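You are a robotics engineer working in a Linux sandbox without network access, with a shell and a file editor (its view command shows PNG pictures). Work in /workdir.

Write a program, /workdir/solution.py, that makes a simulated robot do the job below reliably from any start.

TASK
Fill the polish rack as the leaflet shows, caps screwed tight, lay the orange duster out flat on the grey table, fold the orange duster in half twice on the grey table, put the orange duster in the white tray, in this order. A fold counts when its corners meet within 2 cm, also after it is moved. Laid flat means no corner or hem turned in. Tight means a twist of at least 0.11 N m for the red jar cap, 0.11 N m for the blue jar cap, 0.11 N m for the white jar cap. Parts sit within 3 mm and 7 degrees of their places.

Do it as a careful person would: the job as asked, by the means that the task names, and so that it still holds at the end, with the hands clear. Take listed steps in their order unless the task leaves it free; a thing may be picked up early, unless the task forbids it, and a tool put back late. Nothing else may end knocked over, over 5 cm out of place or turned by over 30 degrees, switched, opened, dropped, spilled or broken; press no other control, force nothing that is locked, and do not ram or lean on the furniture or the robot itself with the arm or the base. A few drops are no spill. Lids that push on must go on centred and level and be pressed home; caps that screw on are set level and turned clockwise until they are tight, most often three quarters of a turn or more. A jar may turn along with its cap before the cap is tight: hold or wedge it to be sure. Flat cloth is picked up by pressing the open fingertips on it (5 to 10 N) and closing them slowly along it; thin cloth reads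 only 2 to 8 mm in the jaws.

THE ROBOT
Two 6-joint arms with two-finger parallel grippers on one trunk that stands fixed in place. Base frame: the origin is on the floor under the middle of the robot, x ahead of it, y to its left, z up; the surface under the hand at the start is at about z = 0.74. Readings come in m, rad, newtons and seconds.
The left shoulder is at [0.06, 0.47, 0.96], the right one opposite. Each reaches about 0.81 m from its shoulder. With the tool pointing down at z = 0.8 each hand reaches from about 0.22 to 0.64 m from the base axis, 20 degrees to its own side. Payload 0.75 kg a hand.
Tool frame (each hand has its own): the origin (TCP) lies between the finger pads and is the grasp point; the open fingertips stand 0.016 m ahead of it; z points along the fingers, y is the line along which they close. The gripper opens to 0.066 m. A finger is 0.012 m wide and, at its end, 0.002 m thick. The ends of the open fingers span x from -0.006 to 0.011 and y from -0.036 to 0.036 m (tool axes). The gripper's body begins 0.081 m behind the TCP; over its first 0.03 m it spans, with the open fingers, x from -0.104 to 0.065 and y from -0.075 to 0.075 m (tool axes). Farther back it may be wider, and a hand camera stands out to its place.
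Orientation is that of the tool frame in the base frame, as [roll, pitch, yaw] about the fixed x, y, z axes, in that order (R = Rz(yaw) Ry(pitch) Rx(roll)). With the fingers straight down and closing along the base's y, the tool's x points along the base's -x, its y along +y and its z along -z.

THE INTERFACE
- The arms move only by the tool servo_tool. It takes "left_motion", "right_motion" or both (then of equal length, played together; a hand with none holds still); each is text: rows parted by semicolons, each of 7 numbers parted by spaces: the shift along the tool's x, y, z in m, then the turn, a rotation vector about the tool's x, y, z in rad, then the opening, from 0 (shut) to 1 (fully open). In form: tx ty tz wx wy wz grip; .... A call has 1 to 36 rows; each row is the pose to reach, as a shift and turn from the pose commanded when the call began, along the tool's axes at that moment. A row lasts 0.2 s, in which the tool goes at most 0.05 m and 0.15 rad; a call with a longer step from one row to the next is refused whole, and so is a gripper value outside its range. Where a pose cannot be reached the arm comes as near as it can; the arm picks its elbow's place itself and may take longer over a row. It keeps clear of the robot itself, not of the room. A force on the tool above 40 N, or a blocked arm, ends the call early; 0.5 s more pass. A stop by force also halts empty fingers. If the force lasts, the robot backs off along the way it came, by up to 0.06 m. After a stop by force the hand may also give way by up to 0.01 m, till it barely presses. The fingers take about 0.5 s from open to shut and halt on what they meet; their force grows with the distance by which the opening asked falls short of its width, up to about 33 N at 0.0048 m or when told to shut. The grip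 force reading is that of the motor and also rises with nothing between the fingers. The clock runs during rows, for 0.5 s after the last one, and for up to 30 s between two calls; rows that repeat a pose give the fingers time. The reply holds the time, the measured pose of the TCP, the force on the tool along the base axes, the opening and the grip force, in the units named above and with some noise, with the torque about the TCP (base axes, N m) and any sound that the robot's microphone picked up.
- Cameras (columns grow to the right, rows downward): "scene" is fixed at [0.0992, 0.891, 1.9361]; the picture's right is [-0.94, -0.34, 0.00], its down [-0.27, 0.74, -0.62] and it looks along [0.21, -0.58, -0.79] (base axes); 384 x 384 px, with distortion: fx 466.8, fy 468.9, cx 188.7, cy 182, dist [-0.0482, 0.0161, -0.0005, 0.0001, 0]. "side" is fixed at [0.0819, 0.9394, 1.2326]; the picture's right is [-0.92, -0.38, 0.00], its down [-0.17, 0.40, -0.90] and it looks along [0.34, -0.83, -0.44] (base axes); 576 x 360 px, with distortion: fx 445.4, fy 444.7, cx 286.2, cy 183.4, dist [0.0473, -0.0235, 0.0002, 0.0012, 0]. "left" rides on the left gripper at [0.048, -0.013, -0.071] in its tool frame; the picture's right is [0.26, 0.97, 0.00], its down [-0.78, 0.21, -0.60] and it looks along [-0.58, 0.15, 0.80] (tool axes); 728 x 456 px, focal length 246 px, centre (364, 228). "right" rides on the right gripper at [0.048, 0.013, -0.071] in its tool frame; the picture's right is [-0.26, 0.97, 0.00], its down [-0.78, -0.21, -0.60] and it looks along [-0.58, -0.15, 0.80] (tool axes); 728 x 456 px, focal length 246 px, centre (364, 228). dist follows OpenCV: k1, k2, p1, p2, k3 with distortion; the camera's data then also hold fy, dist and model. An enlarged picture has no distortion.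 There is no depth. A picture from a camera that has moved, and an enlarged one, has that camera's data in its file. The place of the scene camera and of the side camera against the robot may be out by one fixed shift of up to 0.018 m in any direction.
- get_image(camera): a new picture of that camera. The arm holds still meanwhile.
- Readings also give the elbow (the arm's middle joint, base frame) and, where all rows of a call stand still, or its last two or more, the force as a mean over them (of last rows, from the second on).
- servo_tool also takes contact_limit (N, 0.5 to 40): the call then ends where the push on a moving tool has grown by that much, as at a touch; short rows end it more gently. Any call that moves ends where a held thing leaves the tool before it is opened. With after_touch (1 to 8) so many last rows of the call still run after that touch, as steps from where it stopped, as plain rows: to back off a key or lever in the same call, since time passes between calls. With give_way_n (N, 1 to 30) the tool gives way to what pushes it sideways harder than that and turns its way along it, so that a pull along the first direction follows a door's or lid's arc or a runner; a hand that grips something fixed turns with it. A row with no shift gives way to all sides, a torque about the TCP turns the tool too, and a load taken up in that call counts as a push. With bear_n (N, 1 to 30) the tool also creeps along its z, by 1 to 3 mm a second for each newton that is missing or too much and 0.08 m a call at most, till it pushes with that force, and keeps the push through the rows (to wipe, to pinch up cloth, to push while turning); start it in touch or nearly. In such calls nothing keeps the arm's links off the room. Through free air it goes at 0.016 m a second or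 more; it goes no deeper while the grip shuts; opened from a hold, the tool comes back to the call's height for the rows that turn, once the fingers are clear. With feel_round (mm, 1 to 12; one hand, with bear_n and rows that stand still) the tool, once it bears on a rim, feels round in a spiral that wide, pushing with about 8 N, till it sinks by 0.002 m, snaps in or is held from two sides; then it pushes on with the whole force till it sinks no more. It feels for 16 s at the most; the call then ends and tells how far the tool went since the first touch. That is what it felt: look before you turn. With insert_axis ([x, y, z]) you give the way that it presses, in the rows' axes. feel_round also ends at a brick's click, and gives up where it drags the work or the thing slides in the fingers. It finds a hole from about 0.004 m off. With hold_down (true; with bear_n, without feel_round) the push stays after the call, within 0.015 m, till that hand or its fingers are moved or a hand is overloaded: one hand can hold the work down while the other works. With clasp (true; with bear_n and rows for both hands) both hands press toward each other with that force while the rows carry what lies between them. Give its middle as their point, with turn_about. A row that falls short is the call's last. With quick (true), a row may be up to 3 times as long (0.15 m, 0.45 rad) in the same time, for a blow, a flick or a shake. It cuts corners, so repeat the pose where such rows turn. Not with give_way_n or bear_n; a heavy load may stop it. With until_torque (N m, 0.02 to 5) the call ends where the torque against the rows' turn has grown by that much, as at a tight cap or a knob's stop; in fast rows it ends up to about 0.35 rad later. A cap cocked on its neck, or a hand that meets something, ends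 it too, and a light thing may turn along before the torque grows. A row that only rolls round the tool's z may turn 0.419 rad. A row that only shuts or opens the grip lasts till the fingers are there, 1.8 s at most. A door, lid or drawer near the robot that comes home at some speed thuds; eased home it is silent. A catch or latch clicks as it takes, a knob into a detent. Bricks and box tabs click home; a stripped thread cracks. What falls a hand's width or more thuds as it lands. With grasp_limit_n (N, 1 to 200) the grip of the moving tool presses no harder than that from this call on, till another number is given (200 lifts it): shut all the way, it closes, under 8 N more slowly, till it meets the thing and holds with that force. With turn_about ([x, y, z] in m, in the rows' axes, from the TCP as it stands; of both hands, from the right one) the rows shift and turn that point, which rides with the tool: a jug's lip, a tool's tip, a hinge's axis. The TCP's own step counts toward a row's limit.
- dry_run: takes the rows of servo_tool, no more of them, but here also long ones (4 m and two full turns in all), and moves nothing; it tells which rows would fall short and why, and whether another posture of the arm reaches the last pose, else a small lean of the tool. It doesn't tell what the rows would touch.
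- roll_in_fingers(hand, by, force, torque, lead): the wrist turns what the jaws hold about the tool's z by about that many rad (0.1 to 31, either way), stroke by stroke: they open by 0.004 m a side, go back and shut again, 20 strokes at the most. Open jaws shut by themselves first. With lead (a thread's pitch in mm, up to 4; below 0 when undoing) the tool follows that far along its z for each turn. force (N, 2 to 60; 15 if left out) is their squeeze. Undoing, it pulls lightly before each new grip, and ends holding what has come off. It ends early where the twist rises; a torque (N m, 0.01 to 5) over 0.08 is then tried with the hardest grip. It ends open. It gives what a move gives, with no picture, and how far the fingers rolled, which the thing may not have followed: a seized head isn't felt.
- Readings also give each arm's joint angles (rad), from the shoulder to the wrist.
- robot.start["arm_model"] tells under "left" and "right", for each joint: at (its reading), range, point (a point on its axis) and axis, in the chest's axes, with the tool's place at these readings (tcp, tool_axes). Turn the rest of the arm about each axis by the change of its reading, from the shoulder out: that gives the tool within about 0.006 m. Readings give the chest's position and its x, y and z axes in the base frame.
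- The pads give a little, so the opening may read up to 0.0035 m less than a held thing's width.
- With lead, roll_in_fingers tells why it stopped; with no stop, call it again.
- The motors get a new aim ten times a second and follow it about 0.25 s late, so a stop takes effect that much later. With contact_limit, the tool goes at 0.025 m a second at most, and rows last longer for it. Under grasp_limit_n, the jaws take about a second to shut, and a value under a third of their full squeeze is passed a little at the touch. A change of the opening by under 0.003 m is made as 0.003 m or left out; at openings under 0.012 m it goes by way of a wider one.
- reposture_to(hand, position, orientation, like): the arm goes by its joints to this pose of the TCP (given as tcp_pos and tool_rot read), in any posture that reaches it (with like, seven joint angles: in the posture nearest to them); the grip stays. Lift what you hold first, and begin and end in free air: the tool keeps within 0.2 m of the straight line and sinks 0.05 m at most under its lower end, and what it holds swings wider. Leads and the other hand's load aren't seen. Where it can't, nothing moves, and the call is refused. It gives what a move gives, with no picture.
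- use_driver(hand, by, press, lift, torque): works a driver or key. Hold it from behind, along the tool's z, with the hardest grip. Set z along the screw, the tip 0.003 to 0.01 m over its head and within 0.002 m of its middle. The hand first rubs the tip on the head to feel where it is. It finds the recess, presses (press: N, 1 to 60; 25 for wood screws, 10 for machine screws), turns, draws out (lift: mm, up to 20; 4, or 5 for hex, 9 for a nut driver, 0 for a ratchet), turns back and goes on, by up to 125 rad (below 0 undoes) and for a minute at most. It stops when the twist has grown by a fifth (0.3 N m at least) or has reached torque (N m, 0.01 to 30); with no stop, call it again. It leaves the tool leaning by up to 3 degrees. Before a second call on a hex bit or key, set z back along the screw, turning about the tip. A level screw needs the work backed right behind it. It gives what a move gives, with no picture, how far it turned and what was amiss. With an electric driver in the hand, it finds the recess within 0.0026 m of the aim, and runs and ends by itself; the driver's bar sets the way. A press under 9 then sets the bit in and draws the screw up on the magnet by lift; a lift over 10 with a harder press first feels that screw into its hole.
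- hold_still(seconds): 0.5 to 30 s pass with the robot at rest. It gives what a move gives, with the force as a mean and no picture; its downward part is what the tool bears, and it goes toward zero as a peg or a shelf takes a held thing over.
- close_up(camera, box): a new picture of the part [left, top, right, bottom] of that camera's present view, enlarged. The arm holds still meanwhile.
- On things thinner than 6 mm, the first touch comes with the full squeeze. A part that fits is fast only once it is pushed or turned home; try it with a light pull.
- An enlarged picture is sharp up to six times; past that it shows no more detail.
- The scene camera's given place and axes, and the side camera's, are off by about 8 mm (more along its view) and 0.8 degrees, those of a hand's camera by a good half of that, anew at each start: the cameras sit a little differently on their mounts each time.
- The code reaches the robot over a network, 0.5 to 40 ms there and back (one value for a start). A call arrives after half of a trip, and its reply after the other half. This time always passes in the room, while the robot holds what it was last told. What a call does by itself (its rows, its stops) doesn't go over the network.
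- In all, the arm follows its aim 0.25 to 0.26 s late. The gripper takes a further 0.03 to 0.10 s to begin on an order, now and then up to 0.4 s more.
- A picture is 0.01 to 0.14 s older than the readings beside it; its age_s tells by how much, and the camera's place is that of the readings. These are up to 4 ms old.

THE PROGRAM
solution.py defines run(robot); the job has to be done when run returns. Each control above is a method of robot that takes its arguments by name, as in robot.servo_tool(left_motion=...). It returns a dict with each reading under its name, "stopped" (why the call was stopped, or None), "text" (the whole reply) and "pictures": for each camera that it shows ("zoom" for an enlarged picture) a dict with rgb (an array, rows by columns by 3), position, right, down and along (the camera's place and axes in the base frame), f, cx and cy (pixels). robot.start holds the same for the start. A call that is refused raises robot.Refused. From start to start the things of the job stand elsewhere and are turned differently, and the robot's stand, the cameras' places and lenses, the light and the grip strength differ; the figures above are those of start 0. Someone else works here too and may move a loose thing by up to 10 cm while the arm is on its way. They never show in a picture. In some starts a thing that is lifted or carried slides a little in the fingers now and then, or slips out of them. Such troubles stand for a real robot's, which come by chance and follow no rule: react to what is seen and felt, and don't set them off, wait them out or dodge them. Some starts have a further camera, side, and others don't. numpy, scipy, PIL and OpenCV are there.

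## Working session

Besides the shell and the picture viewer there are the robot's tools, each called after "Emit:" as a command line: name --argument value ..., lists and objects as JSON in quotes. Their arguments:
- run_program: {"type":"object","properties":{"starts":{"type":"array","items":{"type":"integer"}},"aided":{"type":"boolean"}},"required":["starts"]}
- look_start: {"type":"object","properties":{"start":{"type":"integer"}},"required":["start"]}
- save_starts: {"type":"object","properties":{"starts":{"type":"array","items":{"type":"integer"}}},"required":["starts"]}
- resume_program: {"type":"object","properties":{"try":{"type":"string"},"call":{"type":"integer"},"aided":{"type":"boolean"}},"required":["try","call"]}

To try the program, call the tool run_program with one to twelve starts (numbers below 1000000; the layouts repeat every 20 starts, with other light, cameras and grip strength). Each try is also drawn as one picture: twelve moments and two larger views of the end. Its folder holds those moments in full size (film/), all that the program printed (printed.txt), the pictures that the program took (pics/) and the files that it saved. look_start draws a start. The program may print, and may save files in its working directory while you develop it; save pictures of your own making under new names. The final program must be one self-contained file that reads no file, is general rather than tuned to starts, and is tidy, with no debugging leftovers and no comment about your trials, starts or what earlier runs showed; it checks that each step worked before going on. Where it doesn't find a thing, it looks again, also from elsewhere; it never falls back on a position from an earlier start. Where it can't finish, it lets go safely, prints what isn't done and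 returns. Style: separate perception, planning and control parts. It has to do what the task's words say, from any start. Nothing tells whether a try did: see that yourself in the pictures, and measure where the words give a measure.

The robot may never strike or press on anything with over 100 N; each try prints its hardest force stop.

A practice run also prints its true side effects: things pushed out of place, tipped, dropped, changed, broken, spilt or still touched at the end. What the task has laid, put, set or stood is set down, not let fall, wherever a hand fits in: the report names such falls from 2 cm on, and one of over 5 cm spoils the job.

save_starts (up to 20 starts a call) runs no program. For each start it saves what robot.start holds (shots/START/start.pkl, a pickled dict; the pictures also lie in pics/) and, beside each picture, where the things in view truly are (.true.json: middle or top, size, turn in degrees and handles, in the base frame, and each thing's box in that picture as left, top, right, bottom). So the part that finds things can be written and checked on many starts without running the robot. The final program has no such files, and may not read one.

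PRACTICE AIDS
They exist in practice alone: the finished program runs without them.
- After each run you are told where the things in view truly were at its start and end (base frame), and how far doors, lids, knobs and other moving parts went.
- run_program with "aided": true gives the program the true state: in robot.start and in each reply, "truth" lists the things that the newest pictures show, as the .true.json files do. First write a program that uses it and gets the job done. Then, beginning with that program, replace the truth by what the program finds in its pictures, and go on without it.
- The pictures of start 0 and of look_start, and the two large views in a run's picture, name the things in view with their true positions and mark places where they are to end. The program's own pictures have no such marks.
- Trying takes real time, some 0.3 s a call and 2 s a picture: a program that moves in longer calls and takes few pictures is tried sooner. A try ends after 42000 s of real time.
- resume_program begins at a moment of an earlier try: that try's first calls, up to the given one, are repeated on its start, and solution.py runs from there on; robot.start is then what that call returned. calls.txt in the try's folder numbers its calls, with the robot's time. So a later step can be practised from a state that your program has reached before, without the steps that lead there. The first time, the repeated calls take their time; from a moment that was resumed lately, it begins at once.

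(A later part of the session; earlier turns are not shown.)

```bash
cd /workdir && ls && wc -l src/*.py exp/*.py dev/*.py
```

```text
build.py
dev
exp
o.sh
pics
runs
shots
solution.py
src
start0
view
   124 src/a_geometry.py
   213 src/b_control.py
   229 src/c_views.py
    96 src/d_rack.py
   129 src/e_parts.py
    63 src/g_cloth.py
    75 src/h_plan.py
   108 src/i_grips.py
    56 src/j_job.py
   140 src/k_rack_job.py
    92 exp/cl.py
    64 exp/cl2.py
   100 exp/cl3.py
    20 exp/e1.py
    11 exp/e2.py
    16 exp/e3.py
    22 exp/e4.py
    35 exp/e5.py
    16 exp/e6.py
    14 exp/e7.py
    14 exp/r1.py
    11 exp/x1.py
    17 exp/x2.py
     8 exp/x3.py
    18 exp/x4.py
    29 exp/x5.py
    18 exp/x6.py
    25 exp/x7.py
   127 dev/base.py
    43 dev/c1.py
    19 dev/c2.py
    41 dev/c3.py
    37 dev/c4.py
    11 dev/c5.py
    35 dev/c6.py
    18 dev/c7.py
    14 dev/ds.py
     6 dev/ed.py
    74 dev/harness.py
    21 dev/hx.py
     9 dev/mont.py
    16 dev/montage.py
    13 dev/sh.py
     7 dev/show.py
    20 dev/t1.py
     8 dev/t2.py
     6 dev/t3.py
     9 dev/t4.py
    23 dev/t5.py
    34 dev/t6.py
    14 dev/t7.py
    35 dev/t8.py
    19 dev/t9.py
     6 dev/truth.py
  2428 total
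```

```bash
cd /workdir && cat src/a_geometry.py src/b_control.py
```

```text
"""Fill the polish rack, then spread, fold and put away the duster.

The file has five parts: geometry, control, perception, planning and the job itself.
Lengths are in metres and angles in radians. Poses are 4 x 4 matrices in the base frame.
"""
import itertools
from dataclasses import dataclass

import cv2
import numpy as np
from scipy.optimize import least_squares
from scipy.spatial.transform import Rotation

# ======================================================================================
# Geometry
# ======================================================================================

X, Y, Z = np.eye(3)
TABLE = 0.74
MAT = TABLE + 0.006
FINGERTIP = 0.016
FULL_OPENING = 0.066


class Setback(Exception):
    """A step did not work out."""


def rot(vector):
    return cv2.Rodrigues(np.asarray(vector, float))[0]


def rotvec(matrix):
    return Rotation.from_matrix(matrix).as_rotvec()


def pose(rotation=np.eye(3), position=(0, 0, 0)):
    frame = np.eye(4)
    frame[:3, :3], frame[:3, 3] = rotation, position
    return frame


def nudge(twist):
    """The pose given by three shifts and a rotation vector."""
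    return pose(rot(twist[3:6]), twist[:3])


def inv(frame):
    return pose(frame[:3, :3].T, -frame[:3, :3].T @ frame[:3, 3])


def apply(frame, points):
    return np.asarray(points, float) @ frame[:3, :3].T + frame[:3, 3]


def shifted(frame, shift):
    return pose(frame[:3, :3], frame[:3, 3] + shift)


def norm(vectors):
    return np.linalg.norm(vectors, axis=-1)


def unit(vectors):
    return vectors / np.maximum(norm(vectors), 1e-12)[..., None]


def wrap(angle, period=2 * np.pi):
    return (angle + period / 2) % period - period / 2


def angle_between(a, b):
    return np.arccos(np.clip(unit(a) @ unit(b), -1, 1))


def turning(a, b):
    """The least rotation that takes the direction a to the direction b."""
    return rot(unit(np.cross(a, b)) * angle_between(a, b))


def bearing(vector):
    return np.arctan2(vector[1], vector[0])


def heading(angle):
    return np.array([np.cos(angle), np.sin(angle), 0.0])


def at_height(point, z):
    return np.array([point[0], point[1], z])


def downward(yaw=0.0, lean=0.0, toward=None):
    """Fingers down and turned by yaw, then leaned so that they point to the bearing `toward`."""
    toward = yaw if toward is None else toward
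    return rot(lean * heading(toward - np.pi / 2)) @ rot(yaw * Z) @ np.diag([-1.0, 1.0, -1.0])


def rectangle(x, y, length, width, z):
    return np.array([[x + a * length / 2, y + b * width / 2, z] for a, b in ((-1, -1), (1, -1), (1, 1), (-1, 1))])


def ring(radius, z):
    return np.array([radius * heading(angle) + z * Z for angle in np.linspace(0, 2 * np.pi, 40, endpoint=False)])


def rounded_box(length, width, height, radius):
    """Points on a box with rounded edges that stands on the origin."""
    octant = unit(np.array(list(itertools.product(range(3), repeat=3))[1:], float))
    corner = np.array([length, width, height]) / 2 - radius + radius * octant
    return np.vstack([corner * signs for signs in itertools.product((-1, 1), repeat=3)]) + height / 2 * Z


def along_outline(corners, spacing):
    """Evenly spread points on a closed polygon, and the polygon's direction at each."""
    sides = np.roll(corners, -1, axis=0) - corners
    ends = np.cumsum(norm(sides))
    count = max(4, round(ends[-1] / spacing))
    way = (np.arange(count) + 0.5) * ends[-1] / count
    side = np.searchsorted(ends, way)
    directions = unit(sides[side])
    return corners[side] + sides[side] - directions * (ends[side] - way)[:, None], directions


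# ======================================================================================
# Control
# ======================================================================================

JOINTS = [0, 1, 3, 4, 5, 6]
FRICTION = np.array([2.0, 12.0, 7.0, 0.5, 3.5, 2.0]) / 1000
ROW_SECONDS = 0.2
MOST_ROWS = 27


class Arm:
    """One arm's kinematics, its calibration and its latest readings."""

    def __init__(self, side, start):
        model = start["arm_model"][side]
        points = np.array(model["point"])[JOINTS] + start["chest position"]
        self.side = side
        self.sense = np.sign(model["axis"][0][2])
        self.shoulder = points[1]
        self.upper = norm(points[2] - points[1])
        self.fore = norm(points[4] - points[2])
        self.hand = norm(np.add(model["tcp"], start["chest position"]) - points[4])
        self.crook = angle_between(points[2] - points[1], Z) * np.sign(points[2][0] - points[1][0]) - model["at"][1]
        self.low, self.high = np.array(model["range"])[JOINTS].T + [[0.04], [-0.04]]
        self.low[2], self.low[4] = self.crook + 0.3, 0.15
        self.errors = np.zeros(15)
        self.lag = np.zeros(6)
        self.read(start)
        self.grip = min(1.0, self.opening / FULL_OPENING)
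        self.mount = inv(self.reported) @ camera_pose(start["pictures"][side])

    def read(self, reply):
        turn = Rotation.from_euler("xyz", reply[self.side + "_tool_rot"]).as_matrix()
        self.reported = pose(turn, reply[self.side + "_tcp_pos"])
        self.joints = self.inverse(self.reported)
        self.opening = reply[self.side + "_opening"]
        self.force = np.array(reply[self.side + "_ft_force"])

    def forward(self, q):
        waist = rot(self.sense * q[0] * Z)
        elbow = self.shoulder + waist @ rot((q[1] + self.crook) * Y) @ Z * self.upper
        forearm = waist @ rot((q[1] + q[2]) * Y)
        tool = forearm @ rot(self.sense * q[3] * Z) @ rot(q[4] * Y) @ rot(self.sense * q[5] * Z)
        return pose(tool, elbow + forearm[:, 2] * self.fore + tool[:, 2] * self.hand)

    def inverse(self, frame):
        wrist = frame[:3, 3] - self.hand * frame[:3, 2] - self.shoulder
        cosine = (wrist @ wrist - self.upper ** 2 - self.fore ** 2) / (2 * self.upper * self.fore)
        bend = np.arccos(np.clip(cosine, -1, 1))
        rise = angle_between(wrist, Z) - np.arctan2(self.fore * np.sin(bend), self.upper + self.fore * np.cos(bend))
        rest = (rot(bearing(wrist) * Z) @ rot((rise + bend) * Y)).T @ frame[:3, :3]
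        return np.array([self.sense * bearing(wrist), rise - self.crook, bend + self.crook,
                         self.sense * bearing(rest[:, 2]), angle_between(rest[:, 2], Z),
                         self.sense * np.arctan2(rest[2, 1], -rest[2, 0])])

    def true_tool(self, joints, errors):
        """The errors are six joint offsets, a shift of the whole arm and a twist of the camera's mount."""
        return shifted(self.forward(joints + errors[:6]), errors[6:9])

    def true_mount(self, errors):
        return nudge(errors[9:]) @ self.mount

    @property
    def tool(self):
        return self.true_tool(self.joints, self.errors)

    def solve(self, frame):
        """The joint readings at which the tool truly has this pose."""
        return self.inverse(shifted(frame, -self.errors[6:9])) - self.errors[:6]

    def reaches(self, frame, margin=0.05):
        joints = self.solve(frame)
        return bool(np.all(joints > self.low + margin) and np.all(joints < self.high - margin)
                    and abs(joints[3]) < 1.7)

    def bearing_to(self, point):
        return bearing(np.asarray(point)[:2] - self.shoulder[:2])

    def route(self, frames, count):
        """Joint readings for `count` even steps along straight lines through the frames."""
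        frames = [self.tool, *frames]
        rolls = [self.solve(frame)[5] for frame in frames]
        route = []
        for progress in np.linspace(0, len(frames) - 1, count + 1)[1:]:
            k = min(int(progress), len(frames) - 2)
            a, b, share = frames[k], frames[k + 1], progress - k
            turn = rot(rotvec(turning(a[:3, 2], b[:3, 2])) * share) @ a[:3, :3]
            joints = self.solve(pose(turn, a[:3, 3] + share * (b[:3, 3] - a[:3, 3])))
            joints[5] = rolls[k] + share * (rolls[k + 1] - rolls[k])
            route.append(np.clip(joints, self.low, self.high))
        return np.array(route)

    def rows_for_one_call(self, route):
        turns = [norm(rotvec(self.reported[:3, :3].T @ self.forward(joints)[:3, :3])) for joints in route[:MOST_ROWS]]
        return max(1, int(np.sum(np.maximum.accumulate(turns) < 2.0)))

    def lead(self, route):
        """How far each command has to run ahead of the route to overcome the joints' friction."""
        lag, leads = self.lag, []
        for step in np.diff(np.vstack([self.joints, route]), axis=0):
            lag = np.clip(lag + step * FRICTION / 0.0008, -FRICTION, FRICTION)
            leads.append(lag)
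        return np.array(leads)


class Body:
    """Both arms: turns poses into the robot's calls and keeps the readings up to date."""

    def __init__(self, robot):
        self.robot = robot
        self.left, self.right = self.arms = [Arm(side, robot.start) for side in ("left", "right")]

    def call(self, control, **arguments):
        try:
            reply = getattr(self.robot, control)(**arguments)
        except self.robot.Refused as refusal:
            raise Setback(f"{control} was refused: {refusal}") from refusal
        if "left_tcp_pos" in reply:
            for arm in self.arms:
                arm.read(reply)
        return reply

    def servo(self, rows, **options):
        """Plays rows of seven numbers, given for each arm; steps that are too long are halved."""
        tables = np.array([[[0, 0, 0, 0, 0, 0, arm.grip], *table] for arm, table in rows.items()])
        while True:
            steps = np.diff(tables, axis=1)
            long = np.flatnonzero(np.any((norm(steps[..., :3]) > 0.049) | (norm(steps[..., 3:6]) > 0.147), axis=0))
            if not len(long):
                break
            tables = np.insert(tables, long + 1, tables[:, long] + steps[:, long] / 2, axis=1)
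        motions = {arm.side + "_motion": "; ".join(" ".join(f"{value:.5f}" for value in row) for row in table[1:])
                   for arm, table in zip(rows, tables)}
        reply = self.call("servo_tool", **motions, **options)
        for arm, table in zip(rows, tables):
            arm.grip = table[-1, 6]
        return reply

    def play(self, routes, grip=None, rest=0, pressing=False, **options):
        """Follows joint routes; returns why the robot stopped early, if it did."""
        while len(next(iter(routes.values()))):
            count = min(arm.rows_for_one_call(route) for arm, route in routes.items())
            rows, before, leads, aims = {}, {}, {}, {}
            for arm, route in routes.items():
                lead = arm.lead(route[:count])
                origin = inv(arm.forward(arm.joints + arm.lag))
                steps = [origin @ arm.forward(joints) for joints in route[:count] + lead]
                steps += steps[-1:] * (rest if count == len(route) else 0)
                rows[arm] = [[*step[:3, 3], *rotvec(step[:3, :3]), arm.grip if grip is None else grip] for step in steps]
                before[arm], leads[arm], aims[arm] = arm.joints, lead[-1], route[count - 1] + lead[-1]
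            stopped = self.servo(rows, **options)["stopped"]
            for arm in routes:
                stuck = np.clip(aims[arm] - arm.joints, -FRICTION, FRICTION)
                arm.lag = np.where(np.abs(arm.joints - before[arm]) > 0.003, leads[arm], stuck)
                if pressing and not stopped:
                    arm.lag = aims[arm] - arm.joints
            if stopped:
                return stopped
            routes = {arm: route[count:] for arm, route in routes.items()}
        return None

    def follow(self, paths, speed=0.19, turn_rate=0.6, **options):
        """Takes each arm through its list of poses, all arms in step."""
        count = 1
        for arm, frames in paths.items():
            if not all(arm.reaches(frame, margin=-0.02) for frame in frames):
                raise Setback(f"the {arm.side} hand cannot reach {np.round(frames[-1][:3, 3], 3)}")
            tools = [arm.forward(joints) for joints in [arm.joints, *arm.route(frames, 6 * len(frames))]]
            for a, b in zip(tools, tools[1:]):
                seconds = max(norm(b[:3, 3] - a[:3, 3]) / speed, norm(rotvec(a[:3, :3].T @ b[:3, :3])) / turn_rate)
                count = max(count, int(np.ceil(6 * seconds / ROW_SECONDS)))
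        count *= len(frames)
        return self.play({arm: arm.route(frames, count) for arm, frames in paths.items()}, **options)

    def move(self, goals, **options):
        return self.follow({arm: [frame] for arm, frame in goals.items()}, **options)

    def settle(self, goals, within=0.001, tries=4):
        """Corrects what a move has left of an error."""
        for _ in range(tries):
            misses = {arm: inv(goal) @ arm.tool for arm, goal in goals.items()}
            astray = {arm: goals[arm] for arm, miss in misses.items()
                      if norm(miss[:3, 3]) > within or norm(rotvec(miss[:3, :3])) > 12 * within}
            if not astray:
                return
            self.move(astray, speed=0.08, rest=1)

    def creep(self, arm, goal, **options):
        """Goes the last short way to a goal, in steps that each make up for what the one before has missed."""
        start = arm.tool[:3, 3]
        for share in (0.45, 0.8, 1, 1):
            step = pose(goal[:3, :3], start + share * (goal[:3, 3] - start))
            if norm(step[:3, 3] - arm.tool[:3, 3]) > 0.001:
                stopped = self.move({arm: step}, speed=0.03, rest=1, **options)
                if stopped:
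                    return stopped
        return None

    def set_grip(self, arms, opening, rows=2, **options):
        """Moves only the fingers, to an opening in metres."""
        grip = float(np.clip(opening / FULL_OPENING, 0, 1))
        return self.servo({arm: [[0, 0, 0, 0, 0, 0, grip]] * rows for arm in arms}, **options)

    def look(self, arm, points=None, margin=0.02):
        """A picture from the hand's camera, enlarged round the points if any are given."""
        if points is None:
            picture = self.call("get_image", camera=arm.side)["pictures"][arm.side]
        else:
            box = zoom_box(arm.tool @ arm.true_mount(arm.errors), points, margin)
            picture = self.call("close_up", camera=arm.side, box=box)["pictures"]["zoom"]
        return View(picture, arm)
```

```bash
cd /workdir && cat src/c_views.py src/d_rack.py src/e_parts.py
```

```text
# ======================================================================================
# Perception: pictures and edges
# ======================================================================================

PICTURE = np.array([728, 456])
FOCAL = 246.0
FAINTEST_EDGE = 2.5
# Cross-sections of a finger, from its tip back: tool z, half width, thickness.
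FINGER = np.array([[17, 6.5, 3], [-22, 12, 24], [-30, 13, 35], [-40, 14, 42], [-56, 16, 42]]) / 1000


def camera_pose(picture):
    axes = np.column_stack([picture["right"], picture["down"], picture["along"]])
    return pose(Rotation.from_matrix(axes).as_matrix(), picture["position"])


def zoom_box(camera, points, margin):
    """The part of a hand camera's view that holds the points, with a margin round them."""
    local = apply(inv(camera), np.atleast_2d(points))
    depth = np.maximum(local[:, 2:], 0.02)
    where, spread = FOCAL * local[:, :2] / depth, FOCAL * margin * norm(local)[:, None] / depth ** 2
    low, high = (where - spread).min(axis=0), (where + spread).max(axis=0)
    half = np.clip(np.max((high - low) / PICTURE), 1 / 6, 1) * PICTURE / 2
    middle = np.clip((PICTURE + low + high) / 2, half, PICTURE - half)
    return [int(round(value)) for value in (*(middle - half), *(middle + half))]


def pixels(image, where):
    """Interpolates an image at an array of (column, row) places."""
    flat = (where.reshape(-1, 2) - 0.5).astype(np.float32)
    count = len(flat)
    grid = np.resize(flat, (-(-count // 1024), 1024, 2))
    values = cv2.remap(image, grid, None, cv2.INTER_LINEAR, borderMode=cv2.BORDER_CONSTANT)
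    return values.reshape(-1, *image.shape[2:])[:count].reshape(*where.shape[:-1], *image.shape[2:])


def pinhole(camera, points, focal=FOCAL, centre=PICTURE / 2):
    local = apply(inv(camera), points)
    return local[..., :2] / np.maximum(local[..., 2:], 1e-3) * focal + centre


def clear_of_fingers(mount, opening, focal=FOCAL, centre=PICTURE / 2):
    """A mask of the pixels that the fingers leave clear."""
    clear = np.zeros(PICTURE[::-1], np.uint8)
    clear[2:-2, 2:-2] = 1
    for side in (-1, 1):
        sections = [[[x, side * (opening / 2 + y), z] for x in (-half, half) for y in (-0.0007, thick)]
                    for z, half, thick in FINGER]
        sections.append([[x, side * (opening / 2 + y), -0.06] for x in (0.02, 0.03) for y in (0, 0.05)])
        for a, b in zip(sections, sections[1:]):
            corners = np.clip(pinhole(mount, a + b, focal, centre), -2e4, 2e4)
            cv2.fillConvexPoly(clear, cv2.convexHull(corners.astype(np.int32)), 0)
    return clear


def line_field(colours, blur):
    """How clearly each pixel lies on an edge, as a vector at twice the angle of the edge's normal."""
    shades = np.log(cv2.GaussianBlur(colours, (0, 0), blur / 2) + 0.08).astype(np.float32)
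    slopes = (cv2.Sobel(shades, -1, 1, 0) + 1j * cv2.Sobel(shades, -1, 0, 1)) * blur
    lines = (slopes ** 2).mean(axis=2) / ((np.abs(slopes) ** 2).mean(axis=2) + 0.3)
    return cv2.GaussianBlur(np.dstack([lines.real, lines.imag]).astype(np.float32), (0, 0), blur)


def line_vectors(tangents):
    """What line_field holds at edges that run in these directions."""
    angles = 2 * bearing(tangents.T) + np.pi
    return np.column_stack([np.cos(angles), np.sin(angles)])


class View:
    """A hand camera's picture, with the camera's calibrated pose and the parts that the fingers leave clear."""

    def __init__(self, picture, arm):
        self.rgb = cv2.GaussianBlur(picture["rgb"].astype(np.float32), (0, 0), 0.8)
        self.focal, self.centre = picture["f"], np.array([picture["cx"], picture["cy"]])
        self.joints, self.opening = arm.joints, arm.opening
        self.aim = inv(arm.reported @ arm.mount) @ camera_pose(picture)
        self.locate(arm)

    def locate(self, arm):
        self.tool = arm.true_tool(self.joints, arm.errors)
        self.camera = self.tool @ arm.true_mount(arm.errors) @ self.aim
        self.clear = clear_of_fingers(inv(self.tool) @ self.camera, self.opening, self.focal, self.centre)

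    @property
    def eye(self):
        return self.camera[:3, 3]

    def project(self, points, camera=None):
        return pinhole(self.camera if camera is None else camera, points, self.focal, self.centre)

    def on_plane(self, where, z):
        flat = (np.asarray(where, float) - self.centre) / self.focal
        rays = np.concatenate([flat, np.ones_like(flat[..., :1])], axis=-1) @ self.camera[:3, :3].T
        return self.eye + rays * (z - self.eye[2]) / np.minimum(rays[..., 2:], -1e-3)

    def sees(self, points):
        return pixels(self.clear, self.project(points)) > 0

    def colours(self, points):
        return pixels(self.rgb, self.project(points))

    def white(self):
        """The colour of the grey table, which fills much of the view, in this picture's light."""
        colours = self.rgb[::4, ::4][self.clear[::4, ::4] > 0]
        greys = colours[np.ptp(colours, axis=1) < 0.3 * colours.max(axis=1)]
        if len(greys) < 50:
            return np.full(3, 160.0)
        light = greys.sum(axis=1)
        return np.median(greys[light > 0.75 * np.percentile(light, 90)], axis=0)

    def tints(self, points):
        """Red against green, blue against green, and brightness, as logarithms relative to the table's grey."""
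        logs = np.log(self.colours(points) / self.white() + 0.02)
        return logs @ np.array([[1, -1, 0], [0, -1, 1], [1 / 3] * 3]).T

    def edges_near(self, points, directions, span):
        """Seeks the strongest edge across each model point, up to `span` metres to either side.

        Returns the places found, the normals there and the edges' strengths (zero where hidden).
        """
        where = self.project(points)
        tangents = unit(self.project(points + 1e-4 * directions) - where)
        normals = np.column_stack([-tangents[:, 1], tangents[:, 0]])
        width = max(1.5, span * self.focal / norm(points.mean(axis=0) - self.eye))
        steps = np.arange(-width - 1, width + 1.01, 0.5)
        lines = where[:, None] + steps[:, None] * normals[:, None]
        profile = sum(pixels(self.rgb, lines + k * tangents[:, None]) for k in (-1.5, 0, 1.5)) / 3
        slope = norm(profile[:, 2:] - profile[:, :-2]) * (pixels(self.clear, lines)[:, 1:-1] > 0)
        best = np.argmax(slope[:, 1:-1] * (1 - 0.3 * (steps[2:-2] / width) ** 2), axis=1) + 1
        before, peak, after = (slope[np.arange(len(best)), best + k] for k in (-1, 0, 1))
        offset = steps[best + 1] + 0.5 * np.clip((before - after) / np.minimum(2 * (before + after - 2 * peak), -1e-6), -1, 1)
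        summit = (peak >= np.maximum(before, after)) & (np.minimum(before, after) > 0)
        return where + offset[:, None] * normals, normals, peak * summit


@dataclass
class Shape:
    """A rigid thing's model: convex solids, which show their outlines, and closed lines on its upper side."""
    solids: list
    lines: list
    spacing: float = 0.002

    def edges(self, eye):
        """Points and directions along the edges that show from this place in the model's frame."""
        found = [along_outline(line, self.spacing) for line in self.lines]
        turn = turning(Z, -eye)

        def flat(points):
            rays = (points - eye) @ turn
            return (rays[:, :2] / rays[:, 2:]).astype(np.float32)

        hulls = [solid[cv2.convexHull(flat(solid), returnPoints=False).ravel()] for solid in self.solids]
        for k, hull in enumerate(hulls):
            points, directions = along_outline(hull, self.spacing)
            for other in map(flat, hulls[:k] + hulls[k + 1:]):
                free = [cv2.pointPolygonTest(other, point, False) < 0 for point in flat(points).tolist()]
                points, directions = points[free], directions[free]
            found.append((points, directions))
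        return [np.vstack(lists) for lists in zip(*found)]


@dataclass
class Fit:
    """A model's pose, with the share of its edges that is in view and the share of these that the pictures bear out."""
    frame: np.ndarray
    visible: float = 0.0
    matched: float = 0.0

    @property
    def merit(self):
        return self.matched * min(self.visible, 0.7)


def fit_shape(views, shape, frame, spans, slack=(1,) * 6, floor=0.0):
    """Draws a model onto the pictures' edges, over ever shorter spans.

    `slack` tells how far it is likely to shift and turn about its own axes. What lies below `floor` is hidden.
    """
    start = frame
    for span in spans:
        samples, total, visible = [], 0, 0
        for view in views:
            points, directions = shape.edges(apply(inv(frame), view.eye))
            exposed = apply(frame, points)[:, 2] > floor
            points, directions = points[exposed], directions[exposed]
            seen = view.sees(apply(frame, points)) if len(points) else np.zeros(0, bool)
            total, visible = total + len(points), visible + seen.sum()
            if seen.any():
                places, normals, strength = view.edges_near(apply(frame, points), directions @ frame[:3, :3].T, span)
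                good = strength > FAINTEST_EDGE
                samples.append((view, points[good], places[good], normals[good], norm(frame[:3, 3] - view.eye) / view.focal))
        if sum(len(sample[1]) for sample in samples) < 20:
            return Fit(frame)

        def misses(twist):
            moved = frame @ nudge(twist)
            stray = inv(start) @ moved
            gaps = [((view.project(apply(moved, points)) - places) * normals).sum(axis=1) * size
                    for view, points, places, normals, size in samples]
            return np.r_[np.concatenate(gaps), 0.002 * np.r_[stray[:3, 3], cv2.Rodrigues(stray[:3, :3])[0].ravel()] / slack]

        def loss(squares):
            values = np.array([np.log1p(squares), 1 / (1 + squares), -1 / (1 + squares) ** 2])
            values[:, -6:] = [squares[-6:], np.ones(6), np.zeros(6)]
            return values

        fit = least_squares(misses, np.zeros(6), loss=loss, f_scale=span / 5, x_scale=[0.01] * 3 + [0.2] * 3, max_nfev=12)
        frame = frame @ nudge(fit.x)
    sizes = np.concatenate([np.full(len(sample[1]), sample[4]) for sample in samples])
    return Fit(frame, visible / total, np.sum(np.abs(fit.fun[:-6]) < np.maximum(0.0006, 0.7 * sizes)) / visible)


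class Chart:
    """A grid on a level plane, onto which pictures are laid as if seen from above."""

    def __init__(self, low, high, z, cell):
        self.low, self.z, self.cell = np.array(low[:2], float), z, cell
        xs, ys = (np.arange(a, b, cell) for a, b in zip(low[:2], high[:2]))
        self.points = np.stack([*np.meshgrid(xs, ys), np.full((len(ys), len(xs)), z)], axis=-1)

    def place(self, cells):
        flat = self.low + np.asarray(cells, float) * self.cell
        return np.concatenate([flat, np.full_like(flat[..., :1], self.z)], axis=-1)

    def cells(self, points):
        return (np.asarray(points)[..., :2] - self.low) / self.cell


# ======================================================================================
# Perception: the rack, which also serves to calibrate the arms
# ======================================================================================

# The rack's frame lies on the mat, with x pointing away from the labels.
RACK_TOP = 0.026
RACK_SIZE = (0.082, 0.256, RACK_TOP)
RACK_FLOOR = 0.008
POCKETS = {"coarse": 0.0955, "fine": 0.0355, "finish": -0.0245, "rough": -0.0725, "smooth": -0.1125}
POCKET_X = 0.005
RACK_OUTLINE = rectangle(0, 0, *RACK_SIZE)
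RACK_MOUTHS = [rectangle(POCKET_X, y, *((0.0392, 0.0392) if y > -0.05 else (0.0512, 0.0232)), RACK_TOP)
               for y in POCKETS.values()]
RACK_LABELS = [rectangle(-0.032, y, 0.014, 0.032, 0.0085) for y in POCKETS.values()]
RACK = Shape([], [rectangle(0.009, 0, 0.064, 0.256, RACK_TOP), *RACK_MOUTHS, *RACK_LABELS], 0.003)
RACK_EDGES = RACK.edges(Z)
RACK_MARKS = np.vstack([RACK.lines[0], RACK_LABELS[0][:1], RACK_LABELS[-1][:1]])
RACK_SPANS = (0.006, 0.004, 0.003, 0.002, 0.0015)


def rack_pose(x, y, yaw):
    return pose(rot(yaw * Z), [x, y, MAT])


def slide_rack(view, screen, reach, guesses):
    """Slides each guessed rack pose over the picture, as both appear on the plane `screen`.

    Returns (guess, shift) pairs, first those that best meet the picture's lines on wood-coloured ground.
    """
    chart = Chart([-reach - 0.18] * 2, [reach + 0.18] * 2, 0, 0.002)
    seen = view.sees(apply(screen, chart.points))
    colours = view.colours(apply(screen, chart.points)) / view.white() + 0.03
    wood = np.clip((colours[..., 0] - colours[..., 2]) / (colours[..., 0] + colours[..., 2]), 0, 0.2) * 5 * seen
    lines = line_field(colours, 1.2) * cv2.erode(seen.astype(np.uint8), np.ones((7, 7)))[..., None]
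    layers = np.dstack([lines, wood]).astype(np.float32)
    eye, found = apply(inv(screen), view.eye), []
    for guess in guesses:
        def cells(points):
            rays = apply(inv(screen) @ guess, points) - eye
            return np.clip((eye - rays * eye[2] / rays[:, 2:])[:, :2] / chart.cell + 90.5, 0, 180)

        stencil = np.zeros((181, 181, 3), np.float32)
        for margin, weight in ((0.02, -0.04), (0.0, 0.02)):
            body = np.vstack([RACK_OUTLINE, RACK_OUTLINE * [1, 1, 0]]) + margin * np.sign(RACK_OUTLINE[[0, 1, 2, 3] * 2]) * [1, 1, 0]
            cv2.fillConvexPoly(stencil, cv2.convexHull(cells(body).astype(np.int32)), (0, 0, weight))
        places = cells(RACK_EDGES[0])
        columns, rows = places.astype(int).T
        stencil[rows, columns, :2] = line_vectors(cells(RACK_EDGES[0] + 1e-3 * RACK_EDGES[1]) - places)
        _, score, _, where = cv2.minMaxLoc(cv2.matchTemplate(layers, stencil, cv2.TM_CCORR))
        found.append((score, guess, screen[:3, :3] @ chart.place(np.add(where, 90))))
    return [match[1:] for match in sorted(found, key=lambda match: -match[0])]


def guess_rack(view, place, reach):
    """The likeliest pose of the rack within reach of a place, from a view that looks down on it."""
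    guesses = [rack_pose(*place[:2], yaw) for yaw in np.radians(np.arange(0, 360, 4))]
    return shifted(*slide_rack(view, pose(position=at_height(place, MAT + RACK_TOP)), reach, guesses)[0])


def spot_rack(view, rack):
    """The rack's pose as this view alone gives it, or None; the camera may look some degrees astray."""
    def about_eye(turn):
        return pose(turn, view.eye - turn @ view.eye)

    centre = apply(rack, RACK_TOP * Z)
    sight = centre - view.eye
    screen = pose(turning(Z, -sight), centre)
    guesses = [about_eye(rot(roll * unit(sight))) @ shifted(rack, farther * sight)
               for roll in np.radians([-8, -4, 0, 4, 8]) for farther in (-0.06, 0, 0.06)]
    fits = [fit_shape([view], RACK, about_eye(turning(sight, sight + shift)) @ guess, RACK_SPANS)
            for guess, shift in slide_rack(view, screen, 0.1, guesses)[:4]]
    best = max(fits, key=lambda fit: fit.merit)
    return best.frame if best.visible > 0.45 and best.matched > 0.5 and best.frame[2, 2] > 0.97 else None


def calibrate(arm, sightings, rack, free_rack):
    """Fits the arm's errors to (view, pixels of the rack's marks) pairs; returns the rack's pose and the misfit."""
    slack = np.r_[0.02, 0.02, 0.02, 0.06, 0.06, 0.06, [0.01] * 3, [0.008] * 3, [0.01] * 3]
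    slack[[0, 6, 7]] *= 0.1 if free_rack else 2

    def rack_at(values):
        return rack @ nudge([values[15], values[16], 0, 0, 0, values[17]]) if free_rack else rack

    def misses(values):
        errors, marks = values[:15], apply(rack_at(values), RACK_MARKS)
        mount = arm.true_mount(errors)
        pixel_misses = [(view.project(marks, arm.true_tool(view.joints, errors) @ mount @ view.aim) - seen).ravel()
                        * FOCAL / view.focal for view, seen in sightings]
        return np.r_[np.concatenate(pixel_misses), 0.5 * errors / slack, values[15:]]

    fit = least_squares(misses, np.r_[arm.errors, 0, 0, 0], x_scale=0.01)
    fit = least_squares(misses, fit.x, loss="cauchy", x_scale=0.01)
    arm.errors = fit.x[:15]
    return rack_at(fit.x), np.abs(fit.fun[:-18]).reshape(len(sightings), -1).mean(axis=1)


# ======================================================================================
# Perception: jars, caps and blocks
# ======================================================================================

@dataclass
class Form:
    """A part's model, which stands on the origin, and how it may be held."""
    shape: Shape
    size: tuple
    turns: int
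    shoulder: float
    bite: float


JAR = Form(Shape([rounded_box(0.034, 0.034, 0.0417, 0.0034), np.vstack([ring(0.0115, 0.0417), ring(0.0105, 0.053)])],
                 [ring(0.0105, 0.053)]), (0.034, 0.034, 0.053), turns=4, shoulder=0.0417, bite=0.019)
CAP = Form(Shape([np.vstack([ring(0.0154, 0), ring(0.0154, 0.0102), ring(0.0151, 0.0133), ring(0.0128, 0.015)])],
                 [ring(0.0151, 0.0133)], 0.0015), (0.031, 0.031, 0.015), turns=24, shoulder=0.015, bite=0.012)
BLOCK = Form(Shape([rounded_box(0.046, 0.0174, 0.056, 0.002)], [rectangle(0, 0, 0.0457, 0.0163, 0.0555)]),
             (0.046, 0.018, 0.056), turns=2, shoulder=0.056, bite=0.026)
CAP_DEPTH = 0.009


@dataclass(eq=False)
class Part:
    """One of the things that go into the rack; its tint is given as a middle and a spread."""
    name: str
    form: Form
    pocket: str
    tint: tuple
    spread: tuple
    frame: np.ndarray = None


def leaflet_parts():
    """The parts in the order in which the leaflet puts them in."""
    return [Part("coarse jar", JAR, "coarse", (0.33, -0.09, -0.1), (0.09, 0.06, 0.35)),
            Part("fine jar", JAR, "fine", (-0.12, 0.13, 0.05), (0.06, 0.06, 0.3)),
            Part("finish jar", JAR, "finish", (0.03, -0.1, 0.12), (0.04, 0.045, 0.3)),
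            Part("red cap", CAP, "coarse", (0.95, -0.09, -0.6), (0.2, 0.1, 0.45)),
            Part("blue cap", CAP, "fine", (-0.31, 0.56, -0.55), (0.12, 0.12, 0.4)),
            Part("white cap", CAP, "finish", (0.02, -0.035, 0.22), (0.04, 0.04, 0.2)),
            Part("rough block", BLOCK, "rough", (-0.57, -0.53, -0.5), (0.12, 0.12, 0.45)),
            Part("smooth block", BLOCK, "smooth", (0.18, -1.08, -0.25), (0.12, 0.2, 0.45))]


def top_candidates(views, part, place, reach, taken):
    """Places at which the views show a patch of the part's colour at the height of its top, likeliest first."""
    chart = Chart(place - reach - 0.03, place + reach + 0.03, MAT + part.form.size[2] - 0.002, 0.002)
    votes, voters = 0.0, 0.6
    for view in views:
        seen = view.sees(chart.points)
        votes += seen * np.exp(-0.5 * norm((view.tints(chart.points) - part.tint) / part.spread) ** 2)
        voters += seen
    share = ((votes / voters) ** 1.5).astype(np.float32)
    score = cv2.GaussianBlur(share, (0, 0), 3) - 0.7 * cv2.GaussianBlur(share, (0, 0), 9)
    for outline in taken:
        cv2.fillConvexPoly(score, cv2.convexHull(chart.cells(outline).astype(np.int32)), 0)
    peaks = (score == cv2.dilate(score, np.ones((13, 13)))) & (score > max(0.015, 0.3 * score.max()))
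    return chart.points[peaks][np.argsort(-score[peaks])[:3]]


def resting_poses(form, place):
    """Ways to stand at a place: upright on the mat or the table, or tipped as on the mat's edge."""
    yaws = [0] if form is CAP else np.arange(0, 2 * np.pi / form.turns - 0.01, np.radians(11.25))
    tilts = [(MAT, np.zeros(3)), (TABLE, np.zeros(3))]
    tilts += [(TABLE, slope * heading(angle)) for slope in ((0.22, 0.38) if form is CAP else (0.24,))
              for angle in np.radians(np.arange(0, 360, 45))]
    poses = []
    for yaw, (ground, tilt) in itertools.product(yaws, tilts):
        turn = rot(tilt) @ rot(yaw * Z)
        lowest = (form.shape.solids[0] @ turn[2]).min()
        poses.append(pose(turn, at_height(place - turn[:, 2] * form.size[2], ground - lowest)))
    return poses


def best_pose(views, form, guesses, like=np.eye(4)):
    """Slides the guessed poses about over the pictures' edges, then fits the most promising ones."""
    shifts = Chart((-0.014, -0.014), (0.015, 0.015), 0, 0.002).points.reshape(-1, 1, 3)
    support = np.zeros((len(guesses), len(shifts)))
    for view in views:
        blur = max(1.0, 0.001 * view.focal / norm(guesses[0][:3, 3] - view.eye))
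        field = line_field(view.rgb / view.white(), blur) * view.clear[..., None]
        for k, guess in enumerate(guesses):
            points, directions = form.shape.edges(apply(inv(guess), view.eye))
            ends = view.project(apply(guess, [points, points + 1e-3 * directions]))
            found = pixels(field, view.project(apply(guess, points) + shifts))
            support[k] += (found * line_vectors(ends[1] - ends[0])).sum(axis=2).mean(axis=1)
    starts = [shifted(guesses[k], shifts[np.argmax(support[k]), 0]) for k in np.argsort(-support.max(axis=1))[:5]]
    best = max((fit_shape(views, form.shape, start, (0.004, 0.003, 0.002, 0.0015), (0.02,) * 3 + (0.3,) * 3)
                for start in starts), key=lambda fit: fit.merit)
    best.frame = turned_like(form, best.frame, like)
    return best


def turned_like(form, frame, like):
    """Of all the poses in which the part looks the same, the one that is nearest to `like`."""
    spin = bearing(frame[:3, :3].T @ like[:3, 0])
    return frame @ pose(rot((spin if form is CAP else spin - wrap(spin, 2 * np.pi / form.turns)) * Z))


def fit_in_hand(view, form, expected):
    """The pose of a held part, which may have slid or swivelled between the jaws."""
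    fits = []
    for slide, swivel in ((0, 0), (0.004, 0), (0, -0.15), (0, 0.15)):
        start = view.tool @ nudge([0, 0, slide, 0, swivel, 0]) @ inv(view.tool) @ expected
        fits.append(fit_shape([view], form.shape, start, (0.004, 0.0025, 0.0015, 0.001), (0.01,) * 3 + (0.1,) * 3))
    best = max(fits, key=lambda fit: fit.merit)
    best.frame = turned_like(form, best.frame, expected)
    return best


def rests_on_table(form, frame):
    lowest = min(apply(frame, solid)[:, 2].min() for solid in form.shape.solids)
    return TABLE - 0.009 < lowest < MAT + 0.009


def find_part(views, part, place, reach, taken):
    """The pose of a loose part within reach of a place and outside the outlines that are taken, or None."""
    fits = [best_pose(views, part.form, resting_poses(part.form, top))
            for top in top_candidates(views, part, place, reach, taken)]
    fits = [fit for fit in fits if fit.visible > 0.4 and fit.matched > 0.45 and rests_on_table(part.form, fit.frame)]
    return max(fits, key=lambda fit: fit.merit).frame if fits else None


def footprint(part):
    return apply(part.frame, np.vstack(part.form.shape.solids))
```

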